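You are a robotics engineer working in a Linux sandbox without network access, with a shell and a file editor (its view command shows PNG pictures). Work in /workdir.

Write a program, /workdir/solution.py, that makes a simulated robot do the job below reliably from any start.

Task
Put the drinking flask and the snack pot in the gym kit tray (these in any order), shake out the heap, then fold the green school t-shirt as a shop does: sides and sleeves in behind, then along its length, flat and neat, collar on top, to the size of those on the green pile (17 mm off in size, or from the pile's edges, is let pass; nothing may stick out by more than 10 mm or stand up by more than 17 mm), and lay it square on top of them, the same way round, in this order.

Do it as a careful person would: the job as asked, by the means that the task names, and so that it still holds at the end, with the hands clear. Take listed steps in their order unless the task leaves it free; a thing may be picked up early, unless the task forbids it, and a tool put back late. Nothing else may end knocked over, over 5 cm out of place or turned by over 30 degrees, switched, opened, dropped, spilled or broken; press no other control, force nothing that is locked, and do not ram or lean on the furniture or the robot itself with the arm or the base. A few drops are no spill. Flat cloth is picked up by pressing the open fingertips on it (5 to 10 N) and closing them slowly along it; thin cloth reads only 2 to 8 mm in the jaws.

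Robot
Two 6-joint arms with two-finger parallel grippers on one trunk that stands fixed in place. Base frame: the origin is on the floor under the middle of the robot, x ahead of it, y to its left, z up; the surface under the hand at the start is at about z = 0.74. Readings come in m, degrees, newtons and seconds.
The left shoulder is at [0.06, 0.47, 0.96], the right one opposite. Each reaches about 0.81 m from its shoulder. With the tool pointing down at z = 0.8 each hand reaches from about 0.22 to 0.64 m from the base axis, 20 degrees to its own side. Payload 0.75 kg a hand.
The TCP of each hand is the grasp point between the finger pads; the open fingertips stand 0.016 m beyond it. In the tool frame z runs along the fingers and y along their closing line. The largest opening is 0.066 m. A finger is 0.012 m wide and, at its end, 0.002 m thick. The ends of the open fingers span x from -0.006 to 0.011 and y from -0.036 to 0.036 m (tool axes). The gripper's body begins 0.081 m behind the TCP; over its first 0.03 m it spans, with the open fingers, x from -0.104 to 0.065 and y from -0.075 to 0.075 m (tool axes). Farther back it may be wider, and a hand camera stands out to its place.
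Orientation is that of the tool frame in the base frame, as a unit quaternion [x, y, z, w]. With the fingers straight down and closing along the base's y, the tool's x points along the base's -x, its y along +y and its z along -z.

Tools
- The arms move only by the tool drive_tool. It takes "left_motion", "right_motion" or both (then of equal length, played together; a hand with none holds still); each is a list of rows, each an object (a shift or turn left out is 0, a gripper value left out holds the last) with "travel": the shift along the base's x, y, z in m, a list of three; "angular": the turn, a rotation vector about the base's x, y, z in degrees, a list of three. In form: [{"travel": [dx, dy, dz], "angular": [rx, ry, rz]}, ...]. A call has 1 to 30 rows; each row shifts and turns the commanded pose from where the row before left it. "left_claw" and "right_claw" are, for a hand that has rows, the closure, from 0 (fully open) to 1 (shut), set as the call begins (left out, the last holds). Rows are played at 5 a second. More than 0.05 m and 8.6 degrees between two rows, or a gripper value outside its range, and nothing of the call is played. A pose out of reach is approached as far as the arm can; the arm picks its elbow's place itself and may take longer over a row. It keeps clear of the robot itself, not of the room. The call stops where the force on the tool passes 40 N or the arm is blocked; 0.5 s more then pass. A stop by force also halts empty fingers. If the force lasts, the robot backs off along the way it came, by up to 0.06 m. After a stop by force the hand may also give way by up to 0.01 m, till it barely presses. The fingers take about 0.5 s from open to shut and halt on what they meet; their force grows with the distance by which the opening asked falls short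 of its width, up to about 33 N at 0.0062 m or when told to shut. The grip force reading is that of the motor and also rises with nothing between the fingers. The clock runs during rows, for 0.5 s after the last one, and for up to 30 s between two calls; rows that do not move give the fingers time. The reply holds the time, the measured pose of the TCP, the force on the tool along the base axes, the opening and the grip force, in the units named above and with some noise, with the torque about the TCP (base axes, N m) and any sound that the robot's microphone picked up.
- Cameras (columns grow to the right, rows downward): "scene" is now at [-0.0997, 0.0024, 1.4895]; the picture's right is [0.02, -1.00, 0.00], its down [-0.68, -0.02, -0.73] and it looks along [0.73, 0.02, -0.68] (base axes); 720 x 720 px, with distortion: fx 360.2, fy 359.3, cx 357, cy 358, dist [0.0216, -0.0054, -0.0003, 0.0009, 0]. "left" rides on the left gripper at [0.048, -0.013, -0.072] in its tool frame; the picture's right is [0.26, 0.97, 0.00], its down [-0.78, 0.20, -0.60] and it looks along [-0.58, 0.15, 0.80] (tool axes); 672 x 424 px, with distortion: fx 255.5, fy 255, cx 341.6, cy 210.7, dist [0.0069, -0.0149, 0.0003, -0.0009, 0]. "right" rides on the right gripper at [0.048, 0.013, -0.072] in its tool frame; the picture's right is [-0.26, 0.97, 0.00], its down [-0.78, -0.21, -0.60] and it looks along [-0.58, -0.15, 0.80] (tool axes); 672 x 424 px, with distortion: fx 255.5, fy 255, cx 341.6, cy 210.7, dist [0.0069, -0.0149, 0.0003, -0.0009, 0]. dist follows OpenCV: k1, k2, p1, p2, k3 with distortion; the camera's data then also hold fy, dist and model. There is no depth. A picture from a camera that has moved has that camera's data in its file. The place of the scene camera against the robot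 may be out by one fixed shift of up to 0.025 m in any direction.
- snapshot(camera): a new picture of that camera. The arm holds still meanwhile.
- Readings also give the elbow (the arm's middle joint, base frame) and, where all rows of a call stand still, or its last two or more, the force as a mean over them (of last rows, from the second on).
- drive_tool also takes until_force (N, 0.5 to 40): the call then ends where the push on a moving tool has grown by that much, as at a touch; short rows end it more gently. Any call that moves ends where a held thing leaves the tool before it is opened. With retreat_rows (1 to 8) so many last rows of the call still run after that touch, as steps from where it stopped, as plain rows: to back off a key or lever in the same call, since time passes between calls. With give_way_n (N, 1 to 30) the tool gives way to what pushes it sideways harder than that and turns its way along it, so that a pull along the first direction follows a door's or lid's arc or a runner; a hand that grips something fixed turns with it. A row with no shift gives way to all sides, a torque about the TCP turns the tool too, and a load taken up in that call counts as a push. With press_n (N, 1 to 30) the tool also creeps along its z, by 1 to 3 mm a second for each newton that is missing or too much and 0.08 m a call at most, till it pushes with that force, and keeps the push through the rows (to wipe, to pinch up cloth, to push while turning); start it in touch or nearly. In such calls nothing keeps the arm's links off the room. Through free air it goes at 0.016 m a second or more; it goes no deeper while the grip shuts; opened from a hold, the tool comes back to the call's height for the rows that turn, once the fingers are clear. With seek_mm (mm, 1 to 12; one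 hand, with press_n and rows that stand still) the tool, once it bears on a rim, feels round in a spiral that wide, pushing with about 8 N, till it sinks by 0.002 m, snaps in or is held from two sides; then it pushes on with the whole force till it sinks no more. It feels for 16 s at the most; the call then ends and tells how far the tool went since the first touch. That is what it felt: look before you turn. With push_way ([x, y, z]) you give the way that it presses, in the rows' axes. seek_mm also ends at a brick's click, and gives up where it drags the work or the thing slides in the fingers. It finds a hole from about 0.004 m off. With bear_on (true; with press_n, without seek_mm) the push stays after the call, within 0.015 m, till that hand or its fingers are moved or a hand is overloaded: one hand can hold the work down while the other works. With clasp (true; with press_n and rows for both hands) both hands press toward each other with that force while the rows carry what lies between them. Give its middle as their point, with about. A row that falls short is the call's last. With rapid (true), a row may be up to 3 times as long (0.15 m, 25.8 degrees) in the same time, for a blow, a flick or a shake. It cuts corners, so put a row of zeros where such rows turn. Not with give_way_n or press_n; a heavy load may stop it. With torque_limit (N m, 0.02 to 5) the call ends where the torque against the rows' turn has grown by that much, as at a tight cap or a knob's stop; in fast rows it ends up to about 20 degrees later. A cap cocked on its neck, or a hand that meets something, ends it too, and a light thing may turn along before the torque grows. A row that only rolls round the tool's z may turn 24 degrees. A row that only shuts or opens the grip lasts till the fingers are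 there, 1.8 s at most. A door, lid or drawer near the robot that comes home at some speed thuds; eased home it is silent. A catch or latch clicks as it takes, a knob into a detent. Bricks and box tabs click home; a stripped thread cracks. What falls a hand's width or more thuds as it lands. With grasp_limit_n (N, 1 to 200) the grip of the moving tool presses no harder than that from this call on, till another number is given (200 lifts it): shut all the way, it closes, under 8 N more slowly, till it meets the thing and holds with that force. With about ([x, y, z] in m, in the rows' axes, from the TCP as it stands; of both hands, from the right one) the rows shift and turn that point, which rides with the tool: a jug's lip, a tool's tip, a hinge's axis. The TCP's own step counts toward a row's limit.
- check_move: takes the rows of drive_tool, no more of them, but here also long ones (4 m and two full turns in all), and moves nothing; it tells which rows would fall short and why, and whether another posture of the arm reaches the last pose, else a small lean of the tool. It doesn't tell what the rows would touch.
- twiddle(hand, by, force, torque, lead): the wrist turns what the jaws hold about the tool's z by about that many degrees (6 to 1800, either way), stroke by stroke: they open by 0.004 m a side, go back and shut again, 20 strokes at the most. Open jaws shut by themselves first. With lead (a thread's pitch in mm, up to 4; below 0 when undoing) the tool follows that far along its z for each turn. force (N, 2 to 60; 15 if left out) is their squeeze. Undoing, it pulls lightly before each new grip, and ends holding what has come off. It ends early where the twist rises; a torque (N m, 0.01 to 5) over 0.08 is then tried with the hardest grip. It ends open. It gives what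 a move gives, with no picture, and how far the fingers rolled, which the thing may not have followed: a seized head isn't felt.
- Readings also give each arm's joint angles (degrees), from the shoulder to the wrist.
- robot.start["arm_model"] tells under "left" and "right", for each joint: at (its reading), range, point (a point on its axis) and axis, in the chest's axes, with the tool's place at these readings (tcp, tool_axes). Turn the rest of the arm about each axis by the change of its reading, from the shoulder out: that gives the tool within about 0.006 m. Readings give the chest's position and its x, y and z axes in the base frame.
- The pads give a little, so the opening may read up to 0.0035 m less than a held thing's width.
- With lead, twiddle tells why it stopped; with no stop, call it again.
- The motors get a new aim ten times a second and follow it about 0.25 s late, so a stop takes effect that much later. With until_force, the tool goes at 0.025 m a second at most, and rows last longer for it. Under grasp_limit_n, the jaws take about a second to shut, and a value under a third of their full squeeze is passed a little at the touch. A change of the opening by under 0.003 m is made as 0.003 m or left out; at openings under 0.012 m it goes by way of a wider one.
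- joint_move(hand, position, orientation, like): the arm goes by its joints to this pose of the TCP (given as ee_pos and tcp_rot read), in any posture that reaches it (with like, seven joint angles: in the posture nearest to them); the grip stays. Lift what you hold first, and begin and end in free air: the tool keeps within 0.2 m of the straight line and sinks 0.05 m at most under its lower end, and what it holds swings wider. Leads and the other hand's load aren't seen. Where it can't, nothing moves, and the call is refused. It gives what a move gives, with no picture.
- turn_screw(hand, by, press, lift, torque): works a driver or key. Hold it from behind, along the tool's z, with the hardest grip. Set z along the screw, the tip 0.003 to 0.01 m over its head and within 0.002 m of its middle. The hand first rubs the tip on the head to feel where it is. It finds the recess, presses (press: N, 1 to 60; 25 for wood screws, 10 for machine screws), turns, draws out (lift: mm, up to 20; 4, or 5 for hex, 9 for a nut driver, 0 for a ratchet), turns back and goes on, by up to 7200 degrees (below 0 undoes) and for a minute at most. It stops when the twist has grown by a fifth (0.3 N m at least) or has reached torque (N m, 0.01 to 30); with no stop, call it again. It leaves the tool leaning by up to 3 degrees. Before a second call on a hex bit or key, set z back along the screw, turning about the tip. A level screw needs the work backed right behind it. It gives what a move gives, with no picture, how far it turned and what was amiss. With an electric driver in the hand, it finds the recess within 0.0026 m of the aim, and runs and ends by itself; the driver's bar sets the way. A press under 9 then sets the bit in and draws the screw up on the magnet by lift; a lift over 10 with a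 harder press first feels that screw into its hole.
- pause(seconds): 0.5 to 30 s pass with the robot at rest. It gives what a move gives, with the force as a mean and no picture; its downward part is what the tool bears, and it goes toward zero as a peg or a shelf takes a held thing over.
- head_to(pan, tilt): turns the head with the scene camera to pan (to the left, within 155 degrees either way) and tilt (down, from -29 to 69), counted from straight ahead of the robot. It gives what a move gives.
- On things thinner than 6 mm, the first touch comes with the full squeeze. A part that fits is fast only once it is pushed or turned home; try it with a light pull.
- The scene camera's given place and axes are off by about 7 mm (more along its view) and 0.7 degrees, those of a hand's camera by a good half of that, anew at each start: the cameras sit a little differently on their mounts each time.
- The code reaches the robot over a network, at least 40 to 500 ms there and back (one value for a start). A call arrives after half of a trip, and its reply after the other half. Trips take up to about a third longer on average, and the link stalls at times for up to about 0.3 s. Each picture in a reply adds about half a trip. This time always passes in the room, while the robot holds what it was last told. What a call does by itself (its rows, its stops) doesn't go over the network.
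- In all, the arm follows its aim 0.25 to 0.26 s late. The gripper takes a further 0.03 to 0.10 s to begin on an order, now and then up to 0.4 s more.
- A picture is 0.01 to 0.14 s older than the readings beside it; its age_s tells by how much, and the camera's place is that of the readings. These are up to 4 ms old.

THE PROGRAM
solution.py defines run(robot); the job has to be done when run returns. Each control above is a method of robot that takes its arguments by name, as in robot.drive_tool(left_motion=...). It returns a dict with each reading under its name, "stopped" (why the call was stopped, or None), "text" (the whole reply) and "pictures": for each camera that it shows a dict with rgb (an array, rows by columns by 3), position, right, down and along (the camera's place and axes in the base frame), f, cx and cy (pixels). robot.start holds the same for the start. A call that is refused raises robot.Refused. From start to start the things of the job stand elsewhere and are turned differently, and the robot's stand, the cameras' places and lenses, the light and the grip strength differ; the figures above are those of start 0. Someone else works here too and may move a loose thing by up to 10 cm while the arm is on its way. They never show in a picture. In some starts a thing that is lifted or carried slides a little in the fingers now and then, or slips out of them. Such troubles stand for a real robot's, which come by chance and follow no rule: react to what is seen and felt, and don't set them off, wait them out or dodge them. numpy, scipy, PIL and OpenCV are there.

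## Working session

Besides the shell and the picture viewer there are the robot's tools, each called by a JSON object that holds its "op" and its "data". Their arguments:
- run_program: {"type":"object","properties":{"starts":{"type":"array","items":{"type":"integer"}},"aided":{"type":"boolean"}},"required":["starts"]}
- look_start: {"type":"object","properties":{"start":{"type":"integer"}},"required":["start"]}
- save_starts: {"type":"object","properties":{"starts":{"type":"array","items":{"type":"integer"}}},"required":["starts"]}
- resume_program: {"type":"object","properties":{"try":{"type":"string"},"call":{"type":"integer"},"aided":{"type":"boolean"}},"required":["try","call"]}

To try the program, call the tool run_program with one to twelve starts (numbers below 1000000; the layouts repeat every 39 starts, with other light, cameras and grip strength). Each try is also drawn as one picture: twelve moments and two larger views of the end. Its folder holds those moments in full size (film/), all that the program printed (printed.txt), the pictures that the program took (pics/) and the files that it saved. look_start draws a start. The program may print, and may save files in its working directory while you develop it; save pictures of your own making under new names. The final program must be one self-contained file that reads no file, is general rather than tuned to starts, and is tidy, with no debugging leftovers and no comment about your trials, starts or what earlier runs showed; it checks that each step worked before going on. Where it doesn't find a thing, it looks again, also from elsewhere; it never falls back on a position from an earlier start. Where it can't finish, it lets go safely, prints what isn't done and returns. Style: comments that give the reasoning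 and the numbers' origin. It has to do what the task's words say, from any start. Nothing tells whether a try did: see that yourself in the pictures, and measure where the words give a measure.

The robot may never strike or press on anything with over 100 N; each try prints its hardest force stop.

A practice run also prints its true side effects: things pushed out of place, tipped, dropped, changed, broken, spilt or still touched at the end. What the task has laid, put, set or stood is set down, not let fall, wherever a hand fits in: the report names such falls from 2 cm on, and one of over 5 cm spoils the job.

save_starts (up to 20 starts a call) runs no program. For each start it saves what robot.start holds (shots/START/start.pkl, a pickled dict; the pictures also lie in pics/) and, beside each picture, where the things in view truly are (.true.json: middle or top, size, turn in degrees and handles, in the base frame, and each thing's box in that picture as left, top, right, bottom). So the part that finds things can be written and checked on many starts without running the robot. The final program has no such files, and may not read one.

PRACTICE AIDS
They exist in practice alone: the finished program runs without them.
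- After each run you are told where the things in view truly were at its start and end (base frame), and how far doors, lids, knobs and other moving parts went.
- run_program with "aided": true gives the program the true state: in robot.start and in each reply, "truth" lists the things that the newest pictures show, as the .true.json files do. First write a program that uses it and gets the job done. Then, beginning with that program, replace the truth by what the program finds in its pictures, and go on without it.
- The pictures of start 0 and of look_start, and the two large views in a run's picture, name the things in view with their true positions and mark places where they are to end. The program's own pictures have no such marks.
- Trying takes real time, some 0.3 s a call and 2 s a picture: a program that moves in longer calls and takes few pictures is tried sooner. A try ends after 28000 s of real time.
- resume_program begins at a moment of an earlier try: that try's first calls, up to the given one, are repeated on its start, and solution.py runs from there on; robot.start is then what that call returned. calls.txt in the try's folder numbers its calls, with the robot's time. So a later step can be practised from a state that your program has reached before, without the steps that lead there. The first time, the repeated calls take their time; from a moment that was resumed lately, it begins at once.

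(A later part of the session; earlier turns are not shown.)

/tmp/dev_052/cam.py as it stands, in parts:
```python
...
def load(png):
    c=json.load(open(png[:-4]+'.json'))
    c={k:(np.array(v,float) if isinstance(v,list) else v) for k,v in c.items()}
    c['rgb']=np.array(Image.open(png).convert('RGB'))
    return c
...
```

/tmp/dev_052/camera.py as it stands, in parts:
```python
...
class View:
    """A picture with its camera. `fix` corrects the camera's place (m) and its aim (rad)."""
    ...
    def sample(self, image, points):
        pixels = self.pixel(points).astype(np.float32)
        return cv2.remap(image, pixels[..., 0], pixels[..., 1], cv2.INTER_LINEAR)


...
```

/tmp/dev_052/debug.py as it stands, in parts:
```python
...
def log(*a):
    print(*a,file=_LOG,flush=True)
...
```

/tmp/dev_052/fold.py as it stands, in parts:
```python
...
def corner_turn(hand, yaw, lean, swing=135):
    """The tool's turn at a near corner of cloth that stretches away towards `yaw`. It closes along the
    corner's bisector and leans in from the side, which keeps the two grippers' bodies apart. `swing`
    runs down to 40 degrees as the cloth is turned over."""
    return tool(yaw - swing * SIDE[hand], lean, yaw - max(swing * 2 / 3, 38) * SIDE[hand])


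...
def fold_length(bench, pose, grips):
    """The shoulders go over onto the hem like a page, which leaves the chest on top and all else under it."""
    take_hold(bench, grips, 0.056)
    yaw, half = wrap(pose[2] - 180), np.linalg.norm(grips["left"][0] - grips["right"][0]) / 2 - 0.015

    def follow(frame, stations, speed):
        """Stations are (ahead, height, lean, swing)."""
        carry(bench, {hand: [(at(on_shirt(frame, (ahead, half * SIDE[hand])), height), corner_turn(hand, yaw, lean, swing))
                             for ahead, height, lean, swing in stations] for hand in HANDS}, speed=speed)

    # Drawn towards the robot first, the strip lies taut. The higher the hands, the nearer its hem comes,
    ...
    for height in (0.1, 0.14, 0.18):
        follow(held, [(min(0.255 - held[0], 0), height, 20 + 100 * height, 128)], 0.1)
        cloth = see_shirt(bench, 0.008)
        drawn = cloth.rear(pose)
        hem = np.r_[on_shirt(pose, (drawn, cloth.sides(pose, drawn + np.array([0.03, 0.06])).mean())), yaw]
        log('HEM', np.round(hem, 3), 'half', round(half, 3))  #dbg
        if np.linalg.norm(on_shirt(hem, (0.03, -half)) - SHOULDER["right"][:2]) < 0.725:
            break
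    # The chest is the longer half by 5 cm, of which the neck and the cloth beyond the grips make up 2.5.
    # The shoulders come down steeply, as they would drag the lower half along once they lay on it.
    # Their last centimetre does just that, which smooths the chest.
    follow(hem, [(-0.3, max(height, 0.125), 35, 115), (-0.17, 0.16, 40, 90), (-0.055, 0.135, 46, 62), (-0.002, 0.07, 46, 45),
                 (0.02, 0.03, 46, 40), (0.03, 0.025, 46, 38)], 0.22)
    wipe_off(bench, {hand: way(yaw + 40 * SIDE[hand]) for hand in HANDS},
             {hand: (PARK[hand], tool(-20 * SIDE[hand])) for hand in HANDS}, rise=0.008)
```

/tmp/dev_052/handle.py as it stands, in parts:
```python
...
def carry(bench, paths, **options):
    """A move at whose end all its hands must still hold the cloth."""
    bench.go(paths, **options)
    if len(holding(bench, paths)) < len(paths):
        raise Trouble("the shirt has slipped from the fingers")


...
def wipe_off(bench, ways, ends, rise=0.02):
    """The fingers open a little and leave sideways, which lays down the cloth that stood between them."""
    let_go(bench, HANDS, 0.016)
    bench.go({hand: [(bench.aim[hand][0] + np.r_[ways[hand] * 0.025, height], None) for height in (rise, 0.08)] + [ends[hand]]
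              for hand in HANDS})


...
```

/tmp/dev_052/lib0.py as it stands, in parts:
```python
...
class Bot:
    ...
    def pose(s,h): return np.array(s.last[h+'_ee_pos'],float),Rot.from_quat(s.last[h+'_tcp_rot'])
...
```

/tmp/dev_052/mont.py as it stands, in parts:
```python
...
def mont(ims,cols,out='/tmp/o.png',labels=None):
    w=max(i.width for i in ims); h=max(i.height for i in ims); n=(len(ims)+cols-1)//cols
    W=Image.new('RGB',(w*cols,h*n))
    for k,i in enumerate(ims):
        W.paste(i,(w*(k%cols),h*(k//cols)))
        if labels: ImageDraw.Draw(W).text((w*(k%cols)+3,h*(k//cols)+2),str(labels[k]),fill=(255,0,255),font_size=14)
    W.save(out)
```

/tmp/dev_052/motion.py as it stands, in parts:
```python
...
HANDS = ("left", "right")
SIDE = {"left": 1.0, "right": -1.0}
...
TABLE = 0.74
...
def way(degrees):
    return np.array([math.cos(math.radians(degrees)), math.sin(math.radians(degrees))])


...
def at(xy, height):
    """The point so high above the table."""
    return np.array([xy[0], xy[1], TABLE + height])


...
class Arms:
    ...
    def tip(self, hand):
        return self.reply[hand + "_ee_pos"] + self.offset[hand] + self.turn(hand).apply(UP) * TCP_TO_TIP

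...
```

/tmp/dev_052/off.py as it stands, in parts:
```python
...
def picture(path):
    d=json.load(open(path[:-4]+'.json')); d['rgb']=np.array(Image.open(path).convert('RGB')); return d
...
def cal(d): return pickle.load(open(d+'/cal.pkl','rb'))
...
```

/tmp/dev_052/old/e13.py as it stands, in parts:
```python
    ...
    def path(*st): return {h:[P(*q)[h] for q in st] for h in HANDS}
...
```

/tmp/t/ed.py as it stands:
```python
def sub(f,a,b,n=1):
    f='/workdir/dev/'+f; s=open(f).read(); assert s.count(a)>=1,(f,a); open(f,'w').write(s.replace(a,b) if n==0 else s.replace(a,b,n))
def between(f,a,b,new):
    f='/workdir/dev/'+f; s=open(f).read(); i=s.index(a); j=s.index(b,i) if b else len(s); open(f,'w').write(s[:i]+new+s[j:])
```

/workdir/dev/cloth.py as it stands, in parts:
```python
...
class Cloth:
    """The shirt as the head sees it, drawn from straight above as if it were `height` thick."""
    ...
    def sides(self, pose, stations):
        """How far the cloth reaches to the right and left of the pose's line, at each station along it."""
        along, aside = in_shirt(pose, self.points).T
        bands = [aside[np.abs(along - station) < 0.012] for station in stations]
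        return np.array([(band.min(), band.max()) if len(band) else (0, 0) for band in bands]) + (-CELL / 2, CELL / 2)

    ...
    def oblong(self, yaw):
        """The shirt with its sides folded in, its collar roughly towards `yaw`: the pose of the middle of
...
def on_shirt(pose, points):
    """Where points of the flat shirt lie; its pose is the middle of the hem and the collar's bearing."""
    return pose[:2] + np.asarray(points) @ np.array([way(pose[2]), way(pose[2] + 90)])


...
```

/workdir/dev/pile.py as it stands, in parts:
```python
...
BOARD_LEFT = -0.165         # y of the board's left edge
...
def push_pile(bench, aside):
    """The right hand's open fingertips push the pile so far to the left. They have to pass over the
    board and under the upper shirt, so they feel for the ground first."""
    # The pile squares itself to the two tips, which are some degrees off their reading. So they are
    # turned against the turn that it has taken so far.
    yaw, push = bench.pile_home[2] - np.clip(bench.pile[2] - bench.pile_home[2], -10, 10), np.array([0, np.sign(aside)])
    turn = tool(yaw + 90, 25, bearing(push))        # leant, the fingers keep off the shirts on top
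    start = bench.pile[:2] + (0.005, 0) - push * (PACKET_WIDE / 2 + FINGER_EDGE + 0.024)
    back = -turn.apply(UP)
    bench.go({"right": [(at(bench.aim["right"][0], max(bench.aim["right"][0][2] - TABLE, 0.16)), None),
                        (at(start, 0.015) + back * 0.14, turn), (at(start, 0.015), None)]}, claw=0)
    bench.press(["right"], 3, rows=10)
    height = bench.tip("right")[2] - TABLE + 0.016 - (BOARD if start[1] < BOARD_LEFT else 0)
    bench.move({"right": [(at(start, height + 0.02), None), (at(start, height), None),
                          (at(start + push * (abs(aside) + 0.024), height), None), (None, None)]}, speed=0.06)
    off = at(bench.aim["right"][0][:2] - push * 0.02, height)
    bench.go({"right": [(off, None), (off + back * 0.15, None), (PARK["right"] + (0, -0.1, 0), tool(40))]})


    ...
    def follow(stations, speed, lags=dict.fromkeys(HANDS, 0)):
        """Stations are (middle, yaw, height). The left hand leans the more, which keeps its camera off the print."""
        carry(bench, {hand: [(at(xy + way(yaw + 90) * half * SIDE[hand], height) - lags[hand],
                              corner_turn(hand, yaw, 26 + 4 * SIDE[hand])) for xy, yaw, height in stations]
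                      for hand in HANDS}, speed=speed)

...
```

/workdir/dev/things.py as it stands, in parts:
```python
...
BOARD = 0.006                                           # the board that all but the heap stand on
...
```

View /tmp/p.png

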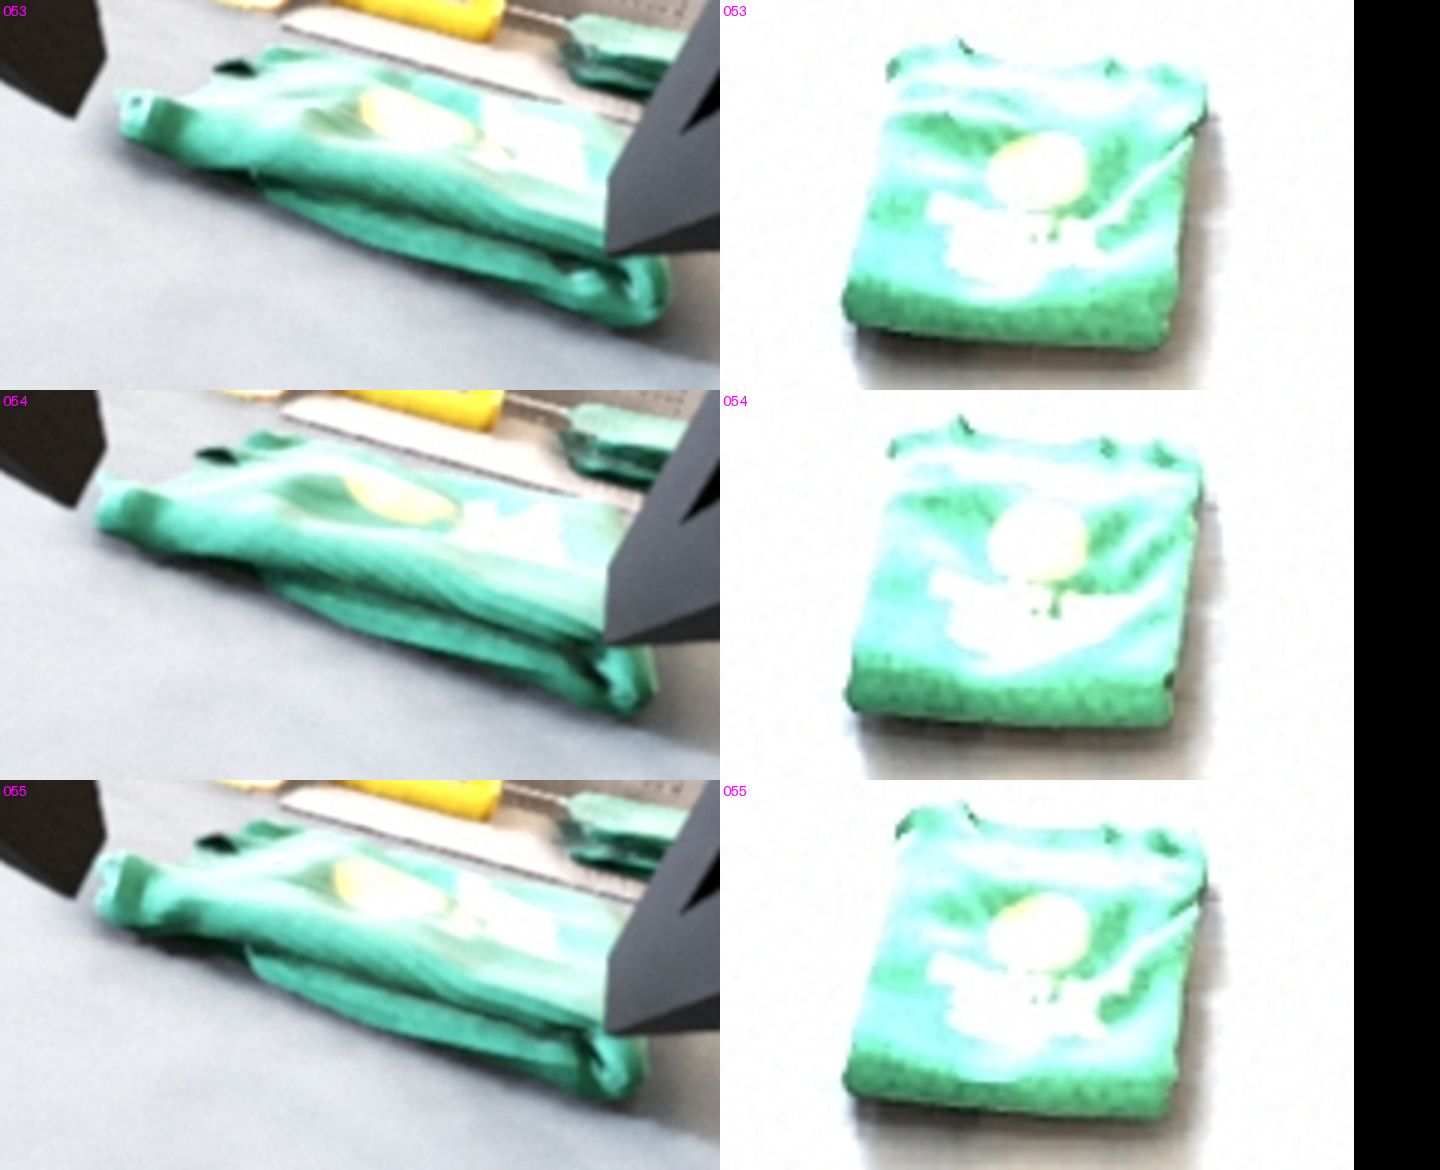

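```bash
cd /workdir/runs; for d in 052_* 051_*; do grep -n -i -B3 -A2 'stopped\|force stop' $d/log.txt | grep -v 'pic\|locate' | cut -c1-330 | sed "s/^/${d:0:3}${d:9} /"; done | head -70
```

```text
05234 41-[  70| 34.7] take         R [ 0.557 -0.21   0.797] e=[-5 -2  0] l=22 F=[-10  -7   2] w=65.9
05234 43:[  74| 36.9] take         R [ 0.572 -0.207  0.795] e=[0 0 0] l=24 F=[8 6 2] w=65.9 stopped in row 4 (right hand): the force on the tool passed its limit at 40 N (the readings are from after the stop); the commanded pose is now the measured one
05234 44-[  76| 38.2] stow         R [ 0.545 -0.189  0.891] e=[  0   0 -16] l=24 F=[ 1  2 -6] w=65.9
05234 45-[  80| 40.8] park         L [0.328 0.4   0.963] e=[-2  0  3] l=1 F=[-1  0  0] w=65.9 R [ 0.333 -0.415  0.965] e=[3 5 5] l=1 F=[7 2 0] w=65.9
05236 216-  sun 0.97
05236 217-[1784|275.1] push_pile    R [ 0.363 -0.419  0.762] e=[-4 -1  7] l=26 F=[ 2 -1  4] w=65.8
05236 218-[1787|277.9] press        R [ 0.362 -0.419  0.75 ] e=[-5 -1 -5] l=26 F=[ 0 -2  5] w=65.8
05236 219:[1795|281.7] push_pile    R [ 0.375 -0.34   0.767] e=[0 0 0] l=26 F=[4 2 1] w=65.3 stopped in row 16 (right hand): the force on the tool passed its limit at 40 N (the readings are from after the stop); the commanded pose is now the measured one
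05236 220-[1800|284.9] push_pile    R [ 0.33  -0.521  0.954] e=[ 0 -1 -6] l=1 F=[ 1  1 -6] w=65.8
05236 --
05236 227-  sun 0.97
05236 228-[1808|289.2] push_pile    R [ 0.373 -0.372  0.757] e=[ 3 -7  2] l=25 F=[3 0 4] w=65.8
05236 229-[1811|291.9] press        R [ 0.372 -0.372  0.747] e=[ 2 -7 -8] l=25 F=[ 0 -2 10] w=66.0
05236 230:[1816|294.8] push_pile    R [ 0.375 -0.338  0.759] e=[0 0 0] l=25 F=[ 2  0 -1] w=65.8 stopped in row 12 (right hand): the force on the tool passed its limit at 40 N (the readings are from after the stop); the commanded pose is now the measured one
05236 231-[1819|298.0] push_pile    R [ 0.329 -0.518  0.955] e=[-1  2 -5] l=1 F=[ 0  1 -5] w=65.8
05236 --
05236 242-[1832|304.3] press_on     L [0.481 0.124 0.772] e=[-2  2  2] l=13 F=[ 1 -1  3] w=59.6 R [ 0.443 -0.038  0.768] e=[ 2 -4 -2] l=13 F=[-1 -3  3] w=59.8
05236 243-[1840|305.7] press_on     L [0.481 0.124 0.747] e=[-4  4  1] l=13 F=[-9  6  5] w=59.6 R [ 0.441 -0.037  0.747] e=[ 1 -7 -2] l=13 F=[-7 -6  4] w=59.8
05236 244-[1854|307.4] press        L [0.483 0.122 0.745] e=[-2  3 -1] l=13 F=[-8  5  9] w=59.3 R [ 0.441 -0.037  0.744] e=[ 2 -7 -6] l=13 F=[-11 -13  13] w=60.5
05236 245:[1864|308.4] grip         L [0.484 0.119 0.748] e=[0 0 0] l=13 F=[ 6 -4  2] w=3.7 R [ 0.443 -0.035  0.744] e=[0 0 0] l=13 F=[ 4  3 -1] w=49.7 stopped in row 2 (right hand): the force on the tool passed its limit at 40 N (the readings are from after the stop); the commanded pose is now the measured one
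05236 246-[1885|310.3] grip         L [0.484 0.119 0.748] e=[0 0 0] l=13 F=[ 9 -7  3] w=3.7 R [ 0.443 -0.037  0.743] e=[ 0 -2  0] l=12 F=[3 3 0] w=0.0
05236 247-MISSED ['right']
05236 --
05236 250-[1926|314.5] press_on     R [ 0.448 -0.03   0.776] e=[1 1 6] l=13 F=[2 1 4] w=65.1
05236 251-[1936|315.8] press_on     R [ 0.447 -0.031  0.749] e=[2 0 7] l=13 F=[2 1 4] w=65.1
05236 252-[1951|317.6] press        R [ 0.447 -0.031  0.745] e=[2 1 3] l=13 F=[-3 -3 13] w=65.5
05236 253:[1960|318.6] grip         R [ 0.449 -0.031  0.745] e=[0 0 0] l=14 F=[ 3  2 -1] w=54.1 stopped in row 2 (right hand): the force on the tool passed its limit at 40 N (the readings are from after the stop); the commanded pose is now the measured one
05236 254-[1974|320.5] grip         R [ 0.449 -0.031  0.744] e=[-1  0 -1] l=14 F=[10  9  0] w=1.8
05236 255-END below [ 0.359 -0.215 -0.834] goal [ 0.361 -0.233 -0.834] end [ 0.293 -0.22  -0.76 ] half 0.081 skew 1.6
05238 151-  sun 0.98
05238 152-[1451|199.8] push_pile    R [ 0.373 -0.438  0.764] e=[ 0 -1  9] l=26 F=[ 2 -1  3] w=66.1
05238 153-[1454|202.4] press        R [ 0.372 -0.437  0.751] e=[-1 -1 -4] l=26 F=[ 0 -1  4] w=66.1
05238 154:[1460|206.2] push_pile    R [ 0.375 -0.344  0.763] e=[0 0 0] l=26 F=[2 0 0] w=66.1 stopped in row 16 (right hand): the force on the tool passed its limit at 40 N (the readings are from after the stop); the commanded pose is now the measured one
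05238 155-[1465|209.2] push_pile    R [ 0.33  -0.519  0.955] e=[ 0  1 -5] l=1 F=[ 1 -1 -5] w=66.1
05241 188-  sun 0.97
05241 189-[1847|238.7] push_pile    R [ 0.363 -0.44   0.761] e=[-1  3  6] l=26 F=[1 0 4] w=65.9
05241 190-[1850|241.3] press        R [ 0.363 -0.44   0.749] e=[-2  3 -6] l=26 F=[-2 -1  6] w=65.9
05241 191:[1859|245.4] push_pile    R [ 0.37  -0.332  0.763] e=[0 0 0] l=26 F=[ 2  0 -1] w=65.9 stopped in row 18 (right hand): the force on the tool passed its limit at 40 N (the readings are from after the stop); the commanded pose is now the measured one
05241 192-[1863|248.4] push_pile    R [ 0.331 -0.52   0.956] e=[ 1  0 -4] l=1 F=[ 2 -1 -5] w=65.9
05248 165-[1375|194.6] press_on     L [0.264 0.083 0.773] e=[0 2 3] l=12 F=[ 0 -1  4] w=56.0 R [ 0.278 -0.069  0.775] e=[ 1 -3  5] l=13 F=[1 2 4] w=56.0
05248 166-[1381|195.8] press_on     L [0.264 0.083 0.75 ] e=[0 3 5] l=12 F=[-1  5 12] w=56.5 R [ 0.276 -0.068  0.746] e=[ 0 -4  3] l=13 F=[ 0 -1  4] w=56.0
05248 167-[1395|197.5] press        L [0.264 0.083 0.75 ] e=[0 3 5] l=12 F=[-2  5  9] w=56.5 R [ 0.276 -0.067  0.746] e=[ 1 -4  2] l=13 F=[-1 -4  8] w=56.5
05248 168:[1408|198.8] grip         L [0.263 0.082 0.748] e=[0 0 0] l=12 F=[ 3 -4  2] w=5.8 R [ 0.276 -0.066  0.746] e=[0 0 0] l=13 F=[0 2 0] w=4.4 stopped in row 4 (left hand): the force on the tool passed its limit at 40 N (the readings are from after the stop); the commanded pose is now the measured one
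05248 169-[1419|199.7] fold_length  L [0.26  0.083 0.755] e=[-3  1 -5] l=17 F=[ 4 -9 -5] w=4.1 R [ 0.273 -0.068  0.753] e=[-2 -2 -7] l=17 F=[ 5 10 -7] w=4.3
05248 170-[1435|201.3] fold_length  L [0.249 0.082 0.835] e=[ 0  1 -5] l=29 F=[ 5 -8 -3] w=4.0 R [ 0.26  -0.067  0.835] e=[-1  0 -5] l=29 F=[ 6  8 -5] w=4.2
05125 177-[1979|243.1] push_pile    R [ 0.376 -0.428  0.759] e=[-1  5  4] l=26 F=[2 0 4] w=65.9
05125 178-[1984|245.8] press        R [ 0.375 -0.427  0.748] e=[-2  5 -7] l=26 F=[-1 -1  7] w=65.7
05125 179:[1990|248.8] push_pile    R [ 0.378 -0.386  0.759] e=[0 0 0] l=26 F=[1 0 0] w=65.9 stopped in row 12 (right hand): the force on the tool passed its limit at 40 N (the readings are from after the stop); the commanded pose is now the measured one
05125 180:TROUBLE a move was stopped: stopped in row 12 (right hand): the force on the tool passed its limit at 40 N (the readings are from after the stop); the commanded pose is now the measured one
05125 181-[1995|252.5] park         R [ 0.329 -0.421  0.955] e=[-1 -1 -5] l=2 F=[ 0  0 -6] w=65.9
05125 182-[1998|254.4] lay_aside    L [0.327 0.4   0.806] e=[-1  0 11] l=6 F=[2 0 2] w=16.1
05127 124-[1412|178.4] press_on     L [0.272 0.123 0.771] e=[-1  0  1] l=12 F=[ 1 -1  5] w=50.0 R [ 0.265 -0.038  0.779] e=[ 2 -1  9] l=13 F=[1 2 3] w=50.0
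05127 125-[1419|179.7] press_on     L [0.272 0.123 0.749] e=[-2  0  1] l=13 F=[ 0 -1  3] w=50.0 R [ 0.264 -0.039  0.748] e=[ 3 -3  9] l=13 F=[ 0 -3 10] w=50.0
05127 126-[1438|181.5] press        L [0.273 0.123 0.744] e=[-1  0 -3] l=13 F=[-2  4 15] w=50.5 R [ 0.264 -0.039  0.748] e=[ 4 -3  9] l=13 F=[ 1 -1 11] w=50.0
05127 127:[1452|182.4] grip         L [0.271 0.123 0.743] e=[0 0 0] l=12 F=[0 0 1] w=3.0 R [ 0.264 -0.038  0.747] e=[0 0 0] l=13 F=[2 2 3] w=3.5 stopped in row 2 (left hand): the force on the tool passed its limit at 40 N (the readings are from after the stop); the commanded pose is now the measured one
05127 128-[1475|183.9] fold_length  L [0.262 0.124 0.794] e=[-3  1 -6] l=25 F=[ 5 -9 -5] w=3.0 R [ 0.255 -0.038  0.794] e=[ 0 -1 -6] l=24 F=[ 6  9 -5] w=3.5
05140 58-[ 151| 71.0] press_on     L [0.373 0.181 0.777] e=[1 4 7] l=1 F=[ 1 -2  3] w=39.9
05140 59-[ 165| 72.4] press_on     L [0.37  0.177 0.748] e=[-1  5  7] l=1 F=[-2  3  3] w=39.9
05140 60-[ 185| 74.3] press        L [0.37  0.177 0.74 ] e=[-1  4 -1] l=1 F=[-7  7 18] w=40.9
05140 61:[ 220| 76.3] grip         L [0.367 0.183 0.738] e=[0 0 0] l=1 F=[-3  2  2] w=4.2 stopped in row 6 (left hand): the force on the tool passed its limit at 40 N (the readings are from after the stop); the commanded pose is now the measured one
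05140 62-[ 286| 80.2] lift         L [ 0.351 -0.     1.297] e=[ 3 -6 -3] l=67 F=[-5  8 -9] w=3.8
05140 63-[ 322| 82.8] shake        L [0.35  0.006 1.295] e=[ 2  0 -5] l=67 F=[ -5   8 -10] w=3.8
05140 --
05140 139-[1764|215.8] press_on     L [0.271 0.118 0.771] e=[ 0 -4  1] l=12 F=[ 2 -2  3] w=50.0 R [ 0.262 -0.042  0.777] e=[-3 -1  7] l=13 F=[0 1 4] w=50.0
05140 140-[1772|217.2] press_on     L [0.27  0.122 0.749] e=[-1 -4  2] l=12 F=[ 0 -1  3] w=50.0 R [ 0.261 -0.043  0.748] e=[-6 -3  7] l=13 F=[-5 -9 12] w=50.8
05140 141-[1792|219.1] press        L [0.271 0.122 0.742] e=[-1 -4 -5] l=13 F=[-1  3 15] w=50.8 R [ 0.262 -0.043  0.748] e=[-6 -3  7] l=13 F=[-3 -6  7] w=50.8
05140 142:[1807|220.3] grip         L [0.269 0.123 0.741] e=[0 0 0] l=12 F=[ 1 -1  2] w=4.2 R [ 0.262 -0.042  0.747] e=[0 0 0] l=13 F=[0 1 0] w=4.2 stopped in row 2 (left hand): the force on the tool passed its limit at 40 N (the readings are from after the stop); the commanded pose is now the measured one
05140 143-[1829|221.9] fold_length  L [0.261 0.122 0.795] e=[-3 -1 -5] l=24 F=[ 5 -7 -6] w=3.8 R [ 0.253 -0.041  0.794] e=[-3  0 -6] l=24 F=[ 4  9 -5] w=4.2
0517 58-[ 123| 55.2] press_on     L [0.368 0.178 0.78 ] e=[-2  3 10] l=1 F=[ 2 -1  4] w=39.9
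0517 59-[ 130| 56.4] press_on     L [0.366 0.179 0.745] e=[-6  7  7] l=0 F=[-6  6  4] w=39.9
```

```bash
cd /workdir/runs; for s in 36 38 41 31 45 47 48; do echo == $s; grep 'push_pile\|\] press  .* R \[ 0.3.* -0.[1-4].* l=2[4-7]\|SLID\|^   pile' 052_start$s/log.txt | grep -v 'l=[0-9] ' | cut -c1-140; done; python3 - <<'E'
import pickle
for s in (36,38,41):
    P=pickle.load(open(f'/workdir/runs/052_start{s}/pics.pkl','rb')); last=None
    for p in P:
        b=[(t['centre'],t['yaw']) for t in p['truth'] or [] if t['name']=='pile board']
        if b and b!=last: print(s,p['file'],p['reply']['clock'],b); last=b
print([t for t in P[-1]['truth'] if t['name'] in('pile board','folded green t-shirt')])
E
```

```text
== 36
[1784|275.1] push_pile    R [ 0.363 -0.419  0.762] e=[-4 -1  7] l=26 F=[ 2 -1  4] w=65.8
[1787|277.9] press        R [ 0.362 -0.419  0.75 ] e=[-5 -1 -5] l=26 F=[ 0 -2  5] w=65.8
[1795|281.7] push_pile    R [ 0.375 -0.34   0.767] e=[0 0 0] l=26 F=[4 2 1] w=65.3 stopped in row 16 (right hand): the force on the tool pas
SLID [ 0.365 -0.24   0.495] to -0.212 home [ 0.362 -0.293  2.405]
   pile [([0.387, -0.261, 0.756], -86.0), ([0.372, -0.245, 0.777], -89.0)]
[1808|289.2] push_pile    R [ 0.373 -0.372  0.757] e=[ 3 -7  2] l=25 F=[3 0 4] w=65.8
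[1811|291.9] press        R [ 0.372 -0.372  0.747] e=[ 2 -7 -8] l=25 F=[ 0 -2 10] w=66.0
[1816|294.8] push_pile    R [ 0.375 -0.338  0.759] e=[0 0 0] l=25 F=[ 2  0 -1] w=65.8 stopped in row 12 (right hand): the force on the tool 
SLID [ 0.371 -0.218 -1.292] to -0.212 home [ 0.362 -0.293  2.405]
   pile [([0.392, -0.24, 0.756], -88.0), ([0.378, -0.222, 0.777], -91.0)]
[2114|348.5] push_pile    R [ 0.376 -0.09   0.761] e=[0 4 6] l=25 F=[3 5 1] w=66.0
[2135|355.2] push_pile    R [ 0.37  -0.195  0.753] e=[-6  6 -6] l=26 F=[ 7 11 -4] w=66.0
SLID [ 0.375 -0.296  2.008] to -0.293 home [ 0.362 -0.293  2.405]
   pile [([0.381, -0.295, 0.777], -89.0), ([0.395, -0.297, 0.756], -89.0)]
== 38
[1451|199.8] push_pile    R [ 0.373 -0.438  0.764] e=[ 0 -1  9] l=26 F=[ 2 -1  3] w=66.1
[1454|202.4] press        R [ 0.372 -0.437  0.751] e=[-1 -1 -4] l=26 F=[ 0 -1  4] w=66.1
[1460|206.2] push_pile    R [ 0.375 -0.344  0.763] e=[0 0 0] l=26 F=[2 0 0] w=66.1 stopped in row 16 (right hand): the force on the tool pas
SLID [ 0.362 -0.243  7.085] to -0.212 home [ 0.368 -0.312  2.716]
   pile [([0.37, -0.245, 0.777], -83.0), ([0.383, -0.247, 0.756], -86.0)]
[1473|212.9] push_pile    R [ 0.37  -0.37   0.759] e=[ 3 -2  4] l=25 F=[2 0 3] w=66.1
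[1478|215.6] press        R [ 0.37 -0.37  0.75] e=[ 2 -3 -5] l=25 F=[-3 -2 10] w=65.5
[1484|218.8] push_pile    R [ 0.37  -0.298  0.76 ] e=[ 2 -9  0] l=25 F=[-5 -5  7] w=66.1
SLID [ 0.371 -0.197  3.525] to -0.212 home [ 0.368 -0.312  2.716]
   pile [([0.377, -0.199, 0.777], -86.0), ([0.39, -0.203, 0.753], -89.0)]
[1754|257.7] push_pile    R [ 0.378 -0.076  0.76 ] e=[ 2 -3  5] l=25 F=[1 2 2] w=65.8
[1796|265.0] push_pile    R [ 0.372 -0.223  0.749] e=[-3 -4 -8] l=26 F=[ 8 10 -5] w=65.8
SLID [ 0.375 -0.321  4.453] to -0.312 home [ 0.368 -0.312  2.716]
   pile [([0.373, -0.323, 0.777], -87.0), ([0.393, -0.321, 0.756], -89.0)]
== 41
[1847|238.7] push_pile    R [ 0.363 -0.44   0.761] e=[-1  3  6] l=26 F=[1 0 4] w=65.9
[1850|241.3] press        R [ 0.363 -0.44   0.749] e=[-2  3 -6] l=26 F=[-2 -1  6] w=65.9
[1859|245.4] push_pile    R [ 0.37  -0.332  0.763] e=[0 0 0] l=26 F=[ 2  0 -1] w=65.9 stopped in row 18 (right hand): the force on the tool 
SLID [ 0.365 -0.23   0.247] to -0.212 home [ 0.36  -0.319  0.431]
   pile [([0.372, -0.232, 0.778], -88.0), ([0.382, -0.237, 0.755], -90.0)]
[2091|282.8] push_pile    R [ 0.37  -0.111  0.752] e=[ 0 -6 -3] l=26 F=[ 4  7 -1] w=65.9
[2093|285.4] press        R [ 0.37  -0.11   0.741] e=[  1  -5 -14] l=25 F=[-6 -5  7] w=65.7
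[2116|289.6] push_pile    R [ 0.365 -0.229  0.75 ] e=[-5 -3 -8] l=26 F=[ 6  9 -6] w=65.9
SLID [ 0.367 -0.322 -2.46 ] to -0.319 home [ 0.36  -0.319  0.431]
   pile [([0.373, -0.325, 0.777], -91.0), ([0.383, -0.333, 0.756], -93.0)]
== 31
[1559|226.3] push_pile    R [ 0.373 -0.433  0.761] e=[-2 -2  6] l=26 F=[ 3 -1  3] w=65.9
[1562|229.2] press        R [ 0.372 -0.433  0.75 ] e=[-3 -2 -5] l=26 F=[ 1 -1  4] w=65.9
[1569|233.6] push_pile    R [ 0.375 -0.319  0.762] e=[  0 -15   2] l=25 F=[ -7 -13  17] w=65.9
SLID [ 0.362 -0.216 11.012] to -0.212 home [ 0.37  -0.307  4.337]
   pile [([0.365, -0.219, 0.777], -79.0), ([0.379, -0.217, 0.755], -83.0)]
[1901|280.8] push_pile    R [ 0.36  -0.099  0.748] e=[-7 -7 -7] l=26 F=[ 8 14 -4] w=65.9
[1952|288.3] push_pile    R [ 0.358 -0.217  0.749] e=[-9 -3 -8] l=25 F=[ 8 10 -6] w=65.9
SLID [ 0.365 -0.31   1.459] to -0.307 home [ 0.37  -0.307  4.337]
   pile [([0.362, -0.314, 0.777], -90.0), ([0.38, -0.32, 0.756], -92.0)]
== 45
[1700|259.2] push_pile    R [ 0.393 -0.446  0.762] e=[-4 -3  7] l=26 F=[ 2 -1  3] w=65.8
[1703|262.0] press        R [ 0.392 -0.445  0.748] e=[-5 -2 -7] l=26 F=[-2  0  6] w=65.8
[1713|266.5] push_pile    R [ 0.389 -0.31   0.758] e=[-8 -6  0] l=26 F=[-6 -3  5] w=65.8
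SLID [ 0.389 -0.219  1.343] to -0.212 home [ 0.392 -0.318 -0.397]
   pile [([0.39, -0.218, 0.777], -86.0), ([0.403, -0.215, 0.753], -87.0)]
[2000|311.6] push_pile    R [ 0.39  -0.098  0.761] e=[-4 -3  6] l=24 F=[1 2 2] w=65.8
[2034|319.0] push_pile    R [ 0.384 -0.229  0.75 ] e=[-10  -4  -9] l=25 F=[ 8 10 -6] w=65.8
SLID [ 0.39  -0.326 -4.398] to -0.318 home [ 0.392 -0.318 -0.397]
   pile [([0.385, -0.328, 0.777], -94.0), ([0.401, -0.327, 0.756], -93.0)]
== 47
[2125|301.5] push_pile    R [ 0.372 -0.436  0.762] e=[-4 -2  7] l=25 F=[2 0 2] w=65.9
[2128|304.4] press        R [ 0.372 -0.435  0.75 ] e=[-4 -2 -5] l=26 F=[ 0 -1  4] w=65.9
[2135|308.8] push_pile    R [ 0.375 -0.317  0.762] e=[ -1 -12   2] l=25 F=[-5 -7  9] w=65.9
SLID [ 0.383 -0.225 -2.936] to -0.212 home [ 0.371 -0.309  4.29 ]
   pile [([0.391, -0.227, 0.777], -92.0), ([0.399, -0.233, 0.756], -92.0)]
[2352|353.4] push_pile    R [ 0.384 -0.103  0.756] e=[-4 -3  1] l=25 F=[2 1 3] w=65.8
[2355|356.4] press        R [ 0.384 -0.103  0.748] e=[-4 -3 -7] l=25 F=[-3 -5 10] w=65.4
[2381|360.7] push_pile    R [ 0.378 -0.219  0.755] e=[-10  -3  -9] l=26 F=[ 8 10 -6] w=65.8
SLID [ 0.389 -0.314  2.447] to -0.309 home [ 0.371 -0.309  4.29 ]
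   pile [([0.397, -0.315, 0.777], -87.0), ([0.407, -0.315, 0.756], -87.0)]
== 48
[1538|216.8] push_pile    R [ 0.372 -0.436  0.761] e=[ 1 -1  6] l=25 F=[ 2 -1  4] w=65.8
[1542|219.4] press        R [ 0.372 -0.435  0.75 ] e=[ 1  0 -5] l=25 F=[-1 -1 10] w=65.3
[1551|223.5] push_pile    R [ 0.378 -0.319  0.763] e=[  7 -15   2] l=25 F=[ -3 -10  15] w=65.6
SLID [ 0.371 -0.209  0.376] to -0.212 home [ 0.366 -0.311  2.781]
   pile [([0.377, -0.212, 0.777], -88.0), ([0.386, -0.218, 0.754], -89.0)]
[1827|262.5] push_pile    R [ 0.376 -0.085  0.753] e=[ 0  0 -2] l=25 F=[4 6 0] w=66.0
[1858|269.6] push_pile    R [ 0.371 -0.218  0.745] e=[-4  0 -8] l=26 F=[ 8 10 -6] w=66.0
SLID [ 0.373 -0.308 -1.204] to -0.311 home [ 0.366 -0.311  2.781]
   pile [([0.373, -0.312, 0.777], -91.0), ([0.386, -0.319, 0.756], -92.0)]
36 003_scene.png 4.4 [([0.469, -0.293, 0.743], -88.0)]
38 003_scene.png 4.3 [([0.475, -0.309, 0.743], -88.0)]
38 146_scene.png 221.9 [([0.475, -0.308, 0.743], -88.0)]
38 171_scene.png 268.5 [([0.475, -0.326, 0.743], -85.0)]
41 003_scene.png 4.2 [([0.468, -0.321, 0.743], -90.0)]
41 166_scene.png 248.4 [([0.468, -0.32, 0.743], -90.0)]
[{'name': 'folded green t-shirt', 'centre': [0.373, -0.325, 0.777], 'size': [0.189, 0.229, 0.021], 'yaw': -91.0, 'tilt': 0, 'foot_top_z': [0.767, 0.788]}, {'name': 'folded green t-shirt', 'centre': [0.383, -0.333, 0.756], 'size': [0.189, 0.229, 0.021], 'yaw': -93.0, 'tilt': 0, 'foot_top_z': [0.744, 0.768]}, {'name': 'pile board', 'centre': [0.468, -0.32, 0.743], 'size': [0.25, 0.44, 0.006], 'yaw': -90.0, 'tilt': 0, 'foot_top_z': [0.74, 0.746]}]
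```

```bash
cd /workdir/dev; python3 - <<'E'
exec(open('/tmp/t/ed.py').read())
sub('fold.py','''    def follow(frame, stations, speed):
        """Stations are (ahead, height, lean, swing)."""
        carry(bench, {hand: [(at(on_shirt(frame, (ahead, half * SIDE[hand])), height), corner_turn(hand, yaw, lean, swing))
                             for ahead, height, lean, swing in stations] for hand in HANDS}, speed=speed)
''','''    def follow(frame, stations, speed, **options):
        """Stations are (ahead, height, lean, swing)."""
        carry(bench, {hand: [(at(on_shirt(frame, (ahead, half * SIDE[hand])), height), corner_turn(hand, yaw, lean, swing))
                             for ahead, height, lean, swing in stations] for hand in HANDS}, speed=speed, **options)
''')
between('fold.py','    # The chest is the longer half','    wipe_off(bench, {hand: way(yaw + 40','''    # Rolled over low and briskly, the sleeves have neither room nor time to swing out from under the chest.
    # The roll pushes the hem on by 2 cm, and the chest is to be the longer half by 6 cm, of which the neck
    # and the cloth beyond the grips make up 4.
    follow(hem, [(-0.3, (height + 0.1) / 2, 35, 115), (-0.2, 0.095, 40, 95), (-0.1, 0.09, 46, 70), (-0.022, 0.08, 46, 52),
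                 (0.018, 0.05, 46, 42), (0.037, 0.025, 46, 38)], 0.5, rapid=True)
''')
sub('fold.py','"""The shoulders go over onto the hem like a page, which leaves the chest on top and all else under it."""','"""The shoulders go over onto the hem, which leaves the chest on top and all else under it."""')
sub('pile.py','''    height = bench.tip("right")[2] - TABLE + 0.016 - (BOARD if start[1] < BOARD_LEFT else 0)
''','''    # Drawing in towards its shoulder, the arm sinks by 5 mm more than it does reaching out.
    height = bench.tip("right")[2] - TABLE + (0.016 if aside > 0 else 0.021) - (BOARD if start[1] < BOARD_LEFT else 0)
''')
E
cat > /tmp/t/bulge.py <<'E'
import numpy; numpy.set_printoptions(suppress=True,linewidth=200)
import sys,re,glob,os; sys.path.insert(0,'/workdir/dev')
from off import *
ns=load('motion','camera','things','bench','stow','cloth'); ns['log']=lambda *a:0
globals().update({k:ns[k] for k in ns if not k.startswith('__')})
ims=[];Ls=[]
for d in sorted(sum((glob.glob('/workdir/runs/'+r+'_*') for r in sys.argv[1].split(',')),[])):
    try: c=cal(d); pile=pickle.load(open(d+'/pile.pkl','rb'))
    except Exception: continue
    L=open(d+'/log.txt').read()
    for f,top in re.findall(r'  pic (\d+_scene.png)[^\n]*?(?:top ([\d.]+))?\n(?:  sun[^\n]*\n)?PACKET',L)[:1]:
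        v=View(picture(f'{d}/pics/{f}'),c[0]); cl=Cloth(v,c[2],pile,0.012); pose,length,w=cl.oblong(0)
        st=np.linspace(0.03,length-0.035,12); s=cl.sides(pose,st)*(-1,1); res=s-np.c_[st,np.ones(12)]@np.polyfit(st,s,1)
        print(d[-11:],top,'L %.3f'%length,'W',np.round([w.min(),w.max()],3),'yaw %.0f'%pose[2],'bulge %.1f inner %.1f'%(res.max()*1000,res[:-2].max()*1000),np.round(res.T*1000).astype(int).tolist())
        g=np.stack(np.meshgrid(np.arange(0.28,-0.04,-0.001),np.arange(0.15,-0.15,-0.001),indexing='ij'),-1)
        ims.append(Image.fromarray(v.sample(v.rgb,np.dstack([on_shirt(pose,g),np.full(g.shape[:2],TABLE+0.02)])))); Ls.append(d[-11:]+' '+top)
mont(ims,6,'/tmp/p.png',Ls)
E
cd /tmp/t; python3 bulge.py 051,052,053,054,055
```

```text
051_start16 0.777 L 0.219 W [0.189 0.198] yaw -7 bulge 5.9 inner 5.9 [[-1, 0, -1, -2, -2, 0, 6, 6, 5, -4, -4, -1], [-1, -1, 0, 2, 1, 1, 0, -1, -3, 0, 0, 1]]
051_start23 0.775 L 0.232 W [0.197 0.2  ] yaw -5 bulge 1.1 inner 1.1 [[0, -1, 0, 1, 1, 1, -1, 0, 0, -1, 0, 0], [-1, 0, 1, 1, 1, 0, -1, -2, -2, 0, 1, 1]]
051_start24 0.781 L 0.221 W [0.19  0.201] yaw -3 bulge 0.9 inner 0.9 [[1, -1, -1, 0, 0, 1, 0, 0, 0, 0, 0, 0], [-1, 0, 0, 0, 0, 1, 1, 0, -1, -1, 1, 0]]
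051_start25 0.773 L 0.228 W [0.191 0.206] yaw -8 bulge 2.4 inner 1.4 [[0, -1, -1, 0, 1, 0, 1, 1, 0, 0, 0, -1], [1, 0, 0, 0, 0, 1, 0, -1, -2, -2, 1, 2]]
051_start26 0.775 L 0.225 W [0.188 0.198] yaw 0 bulge 1.7 inner 1.6 [[2, 1, -1, 0, -1, -1, 0, 0, -3, 1, 0, 2], [-1, 0, -1, 1, 0, 1, 1, 0, -1, 1, 0, -1]]
051_start27 0.779 L 0.226 W [0.187 0.192] yaw -5 bulge 3.1 inner 3.1 [[0, 0, 0, -1, 0, 0, 1, 0, -1, 0, 0, 0], [-3, -1, 0, 1, 2, 3, 3, 0, -3, -1, -1, -1]]
051_start28 0.781 L 0.227 W [0.196 0.208] yaw 0 bulge 3.0 inner 3.0 [[2, 1, 1, -1, -2, -2, -1, -1, -1, 0, 2, 2], [-5, -2, 2, 3, 3, 2, 1, 1, 0, 0, -1, -3]]
051_start29 0.781 L 0.205 W [0.19  0.195] yaw 3 bulge 1.5 inner 1.2 [[1, 1, 1, 0, -1, -1, -1, -1, -1, 0, 1, 1], [0, 0, -1, 0, 0, 1, 1, 1, -1, -2, 1, 0]]
051_start40 0.78 L 0.225 W [0.188 0.194] yaw -4 bulge 1.7 inner 1.7 [[-1, -1, -1, 0, 1, 1, 2, 1, 1, -1, -1, -1], [0, 0, 0, 0, 0, 0, 0, -1, -1, -2, 1, 1]]
/051_start7 0.773 L 0.223 W [0.188 0.193] yaw 6 bulge 2.5 inner 1.6 [[2, 2, 0, 0, -1, -2, -1, -1, -1, 0, 1, 3], [-1, 0, 0, 0, 0, 0, 0, 1, 1, 1, 0, -2]]
052_start31 0.774 L 0.231 W [0.187 0.196] yaw -4 bulge 1.9 inner 1.9 [[1, 0, 0, -1, 0, 1, 0, 0, -1, -1, 1, 0], [2, 0, -1, -1, -1, 0, 0, 0, -1, 0, 1, 0]]
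052_start36 0.786 L 0.232 W [0.194 0.207] yaw -15 bulge 6.4 inner 6.4 [[3, 2, -1, -2, -2, -2, -1, -1, -1, 2, 1, 1], [-4, -4, -1, 6, 6, 3, 1, -1, -2, -1, -1, -2]]
052_start38 0.776 L 0.222 W [0.19  0.192] yaw -4 bulge 1.3 inner 1.3 [[1, 1, 0, -1, 0, 0, 0, 0, 0, 0, 0, 0], [-1, -1, 0, 1, 1, 1, 1, 0, -1, -1, 0, 0]]
052_start41 0.782 L 0.220 W [0.181 0.186] yaw 7 bulge 2.0 inner 2.0 [[0, 0, 0, 0, -1, -1, 0, 0, 0, 1, 0, 0], [-2, 0, 0, 0, 0, 1, 1, 2, 2, 0, -2, -2]]
052_start45 0.781 L 0.220 W [0.189 0.195] yaw 5 bulge 1.3 inner 1.3 [[-1, 0, 0, 0, 1, 1, 1, 0, 0, -1, -1, 0], [-3, -1, 1, 1, 1, 1, 1, 1, 1, 0, -1, -2]]
052_start47 0.779 L 0.223 W [0.187 0.197] yaw 4 bulge 2.8 inner 1.8 [[1, 1, 0, 0, -1, 0, -1, -1, -2, 0, 0, 3], [0, 1, 0, -1, -2, -1, 0, 2, 1, 0, 0, -1]]
052_start48 0.782 L 0.220 W [0.181 0.19 ] yaw 6 bulge 2.3 inner 2.3 [[2, 1, 0, -1, -2, -1, 1, 1, 0, 0, 0, 0], [-4, -2, 2, 2, 2, 2, 2, 2, 0, -1, -1, -3]]
052_start58 0.777 L 0.232 W [0.19  0.223] yaw -2 bulge 9.2 inner 9.2 [[-8, -8, -7, 5, 9, 9, 8, 6, 4, 2, -7, -13], [0, 1, 0, 1, 1, 0, -1, -3, -2, -1, 3, 1]]
052_start64 0.778 L 0.231 W [0.176 0.195] yaw -9 bulge 10.4 inner 10.4 [[3, 2, -1, -2, -2, -1, 0, 0, 0, -1, 1, 1], [-11, -11, 4, 6, 5, 10, 10, 8, -5, -8, -8, -1]]
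053_start64 0.775 L 0.219 W [0.174 0.185] yaw -6 bulge 5.7 inner 2.2 [[1, 2, 2, 0, -4, -1, -1, -1, -2, -1, 1, 4], [0, 0, 1, 1, 0, 0, -2, 0, 0, -2, -4, 6]]
054_start64 0.774 L 0.226 W [0.176 0.189] yaw -6 bulge 6.8 inner 1.0 [[0, 1, 1, 0, -1, -1, -1, -1, 0, -1, -1, 3], [-1, 1, 1, 1, 1, 0, -2, -1, 0, 0, -7, 7]]
055_start64 0.772 L 0.229 W [0.174 0.187] yaw -7 bulge 5.5 inner 1.9 [[2, 2, 0, -1, -3, -1, -1, -1, -2, 1, 2, 1], [1, 1, 1, 1, 0, 0, -1, -2, -2, -2, -1, 5]]
```

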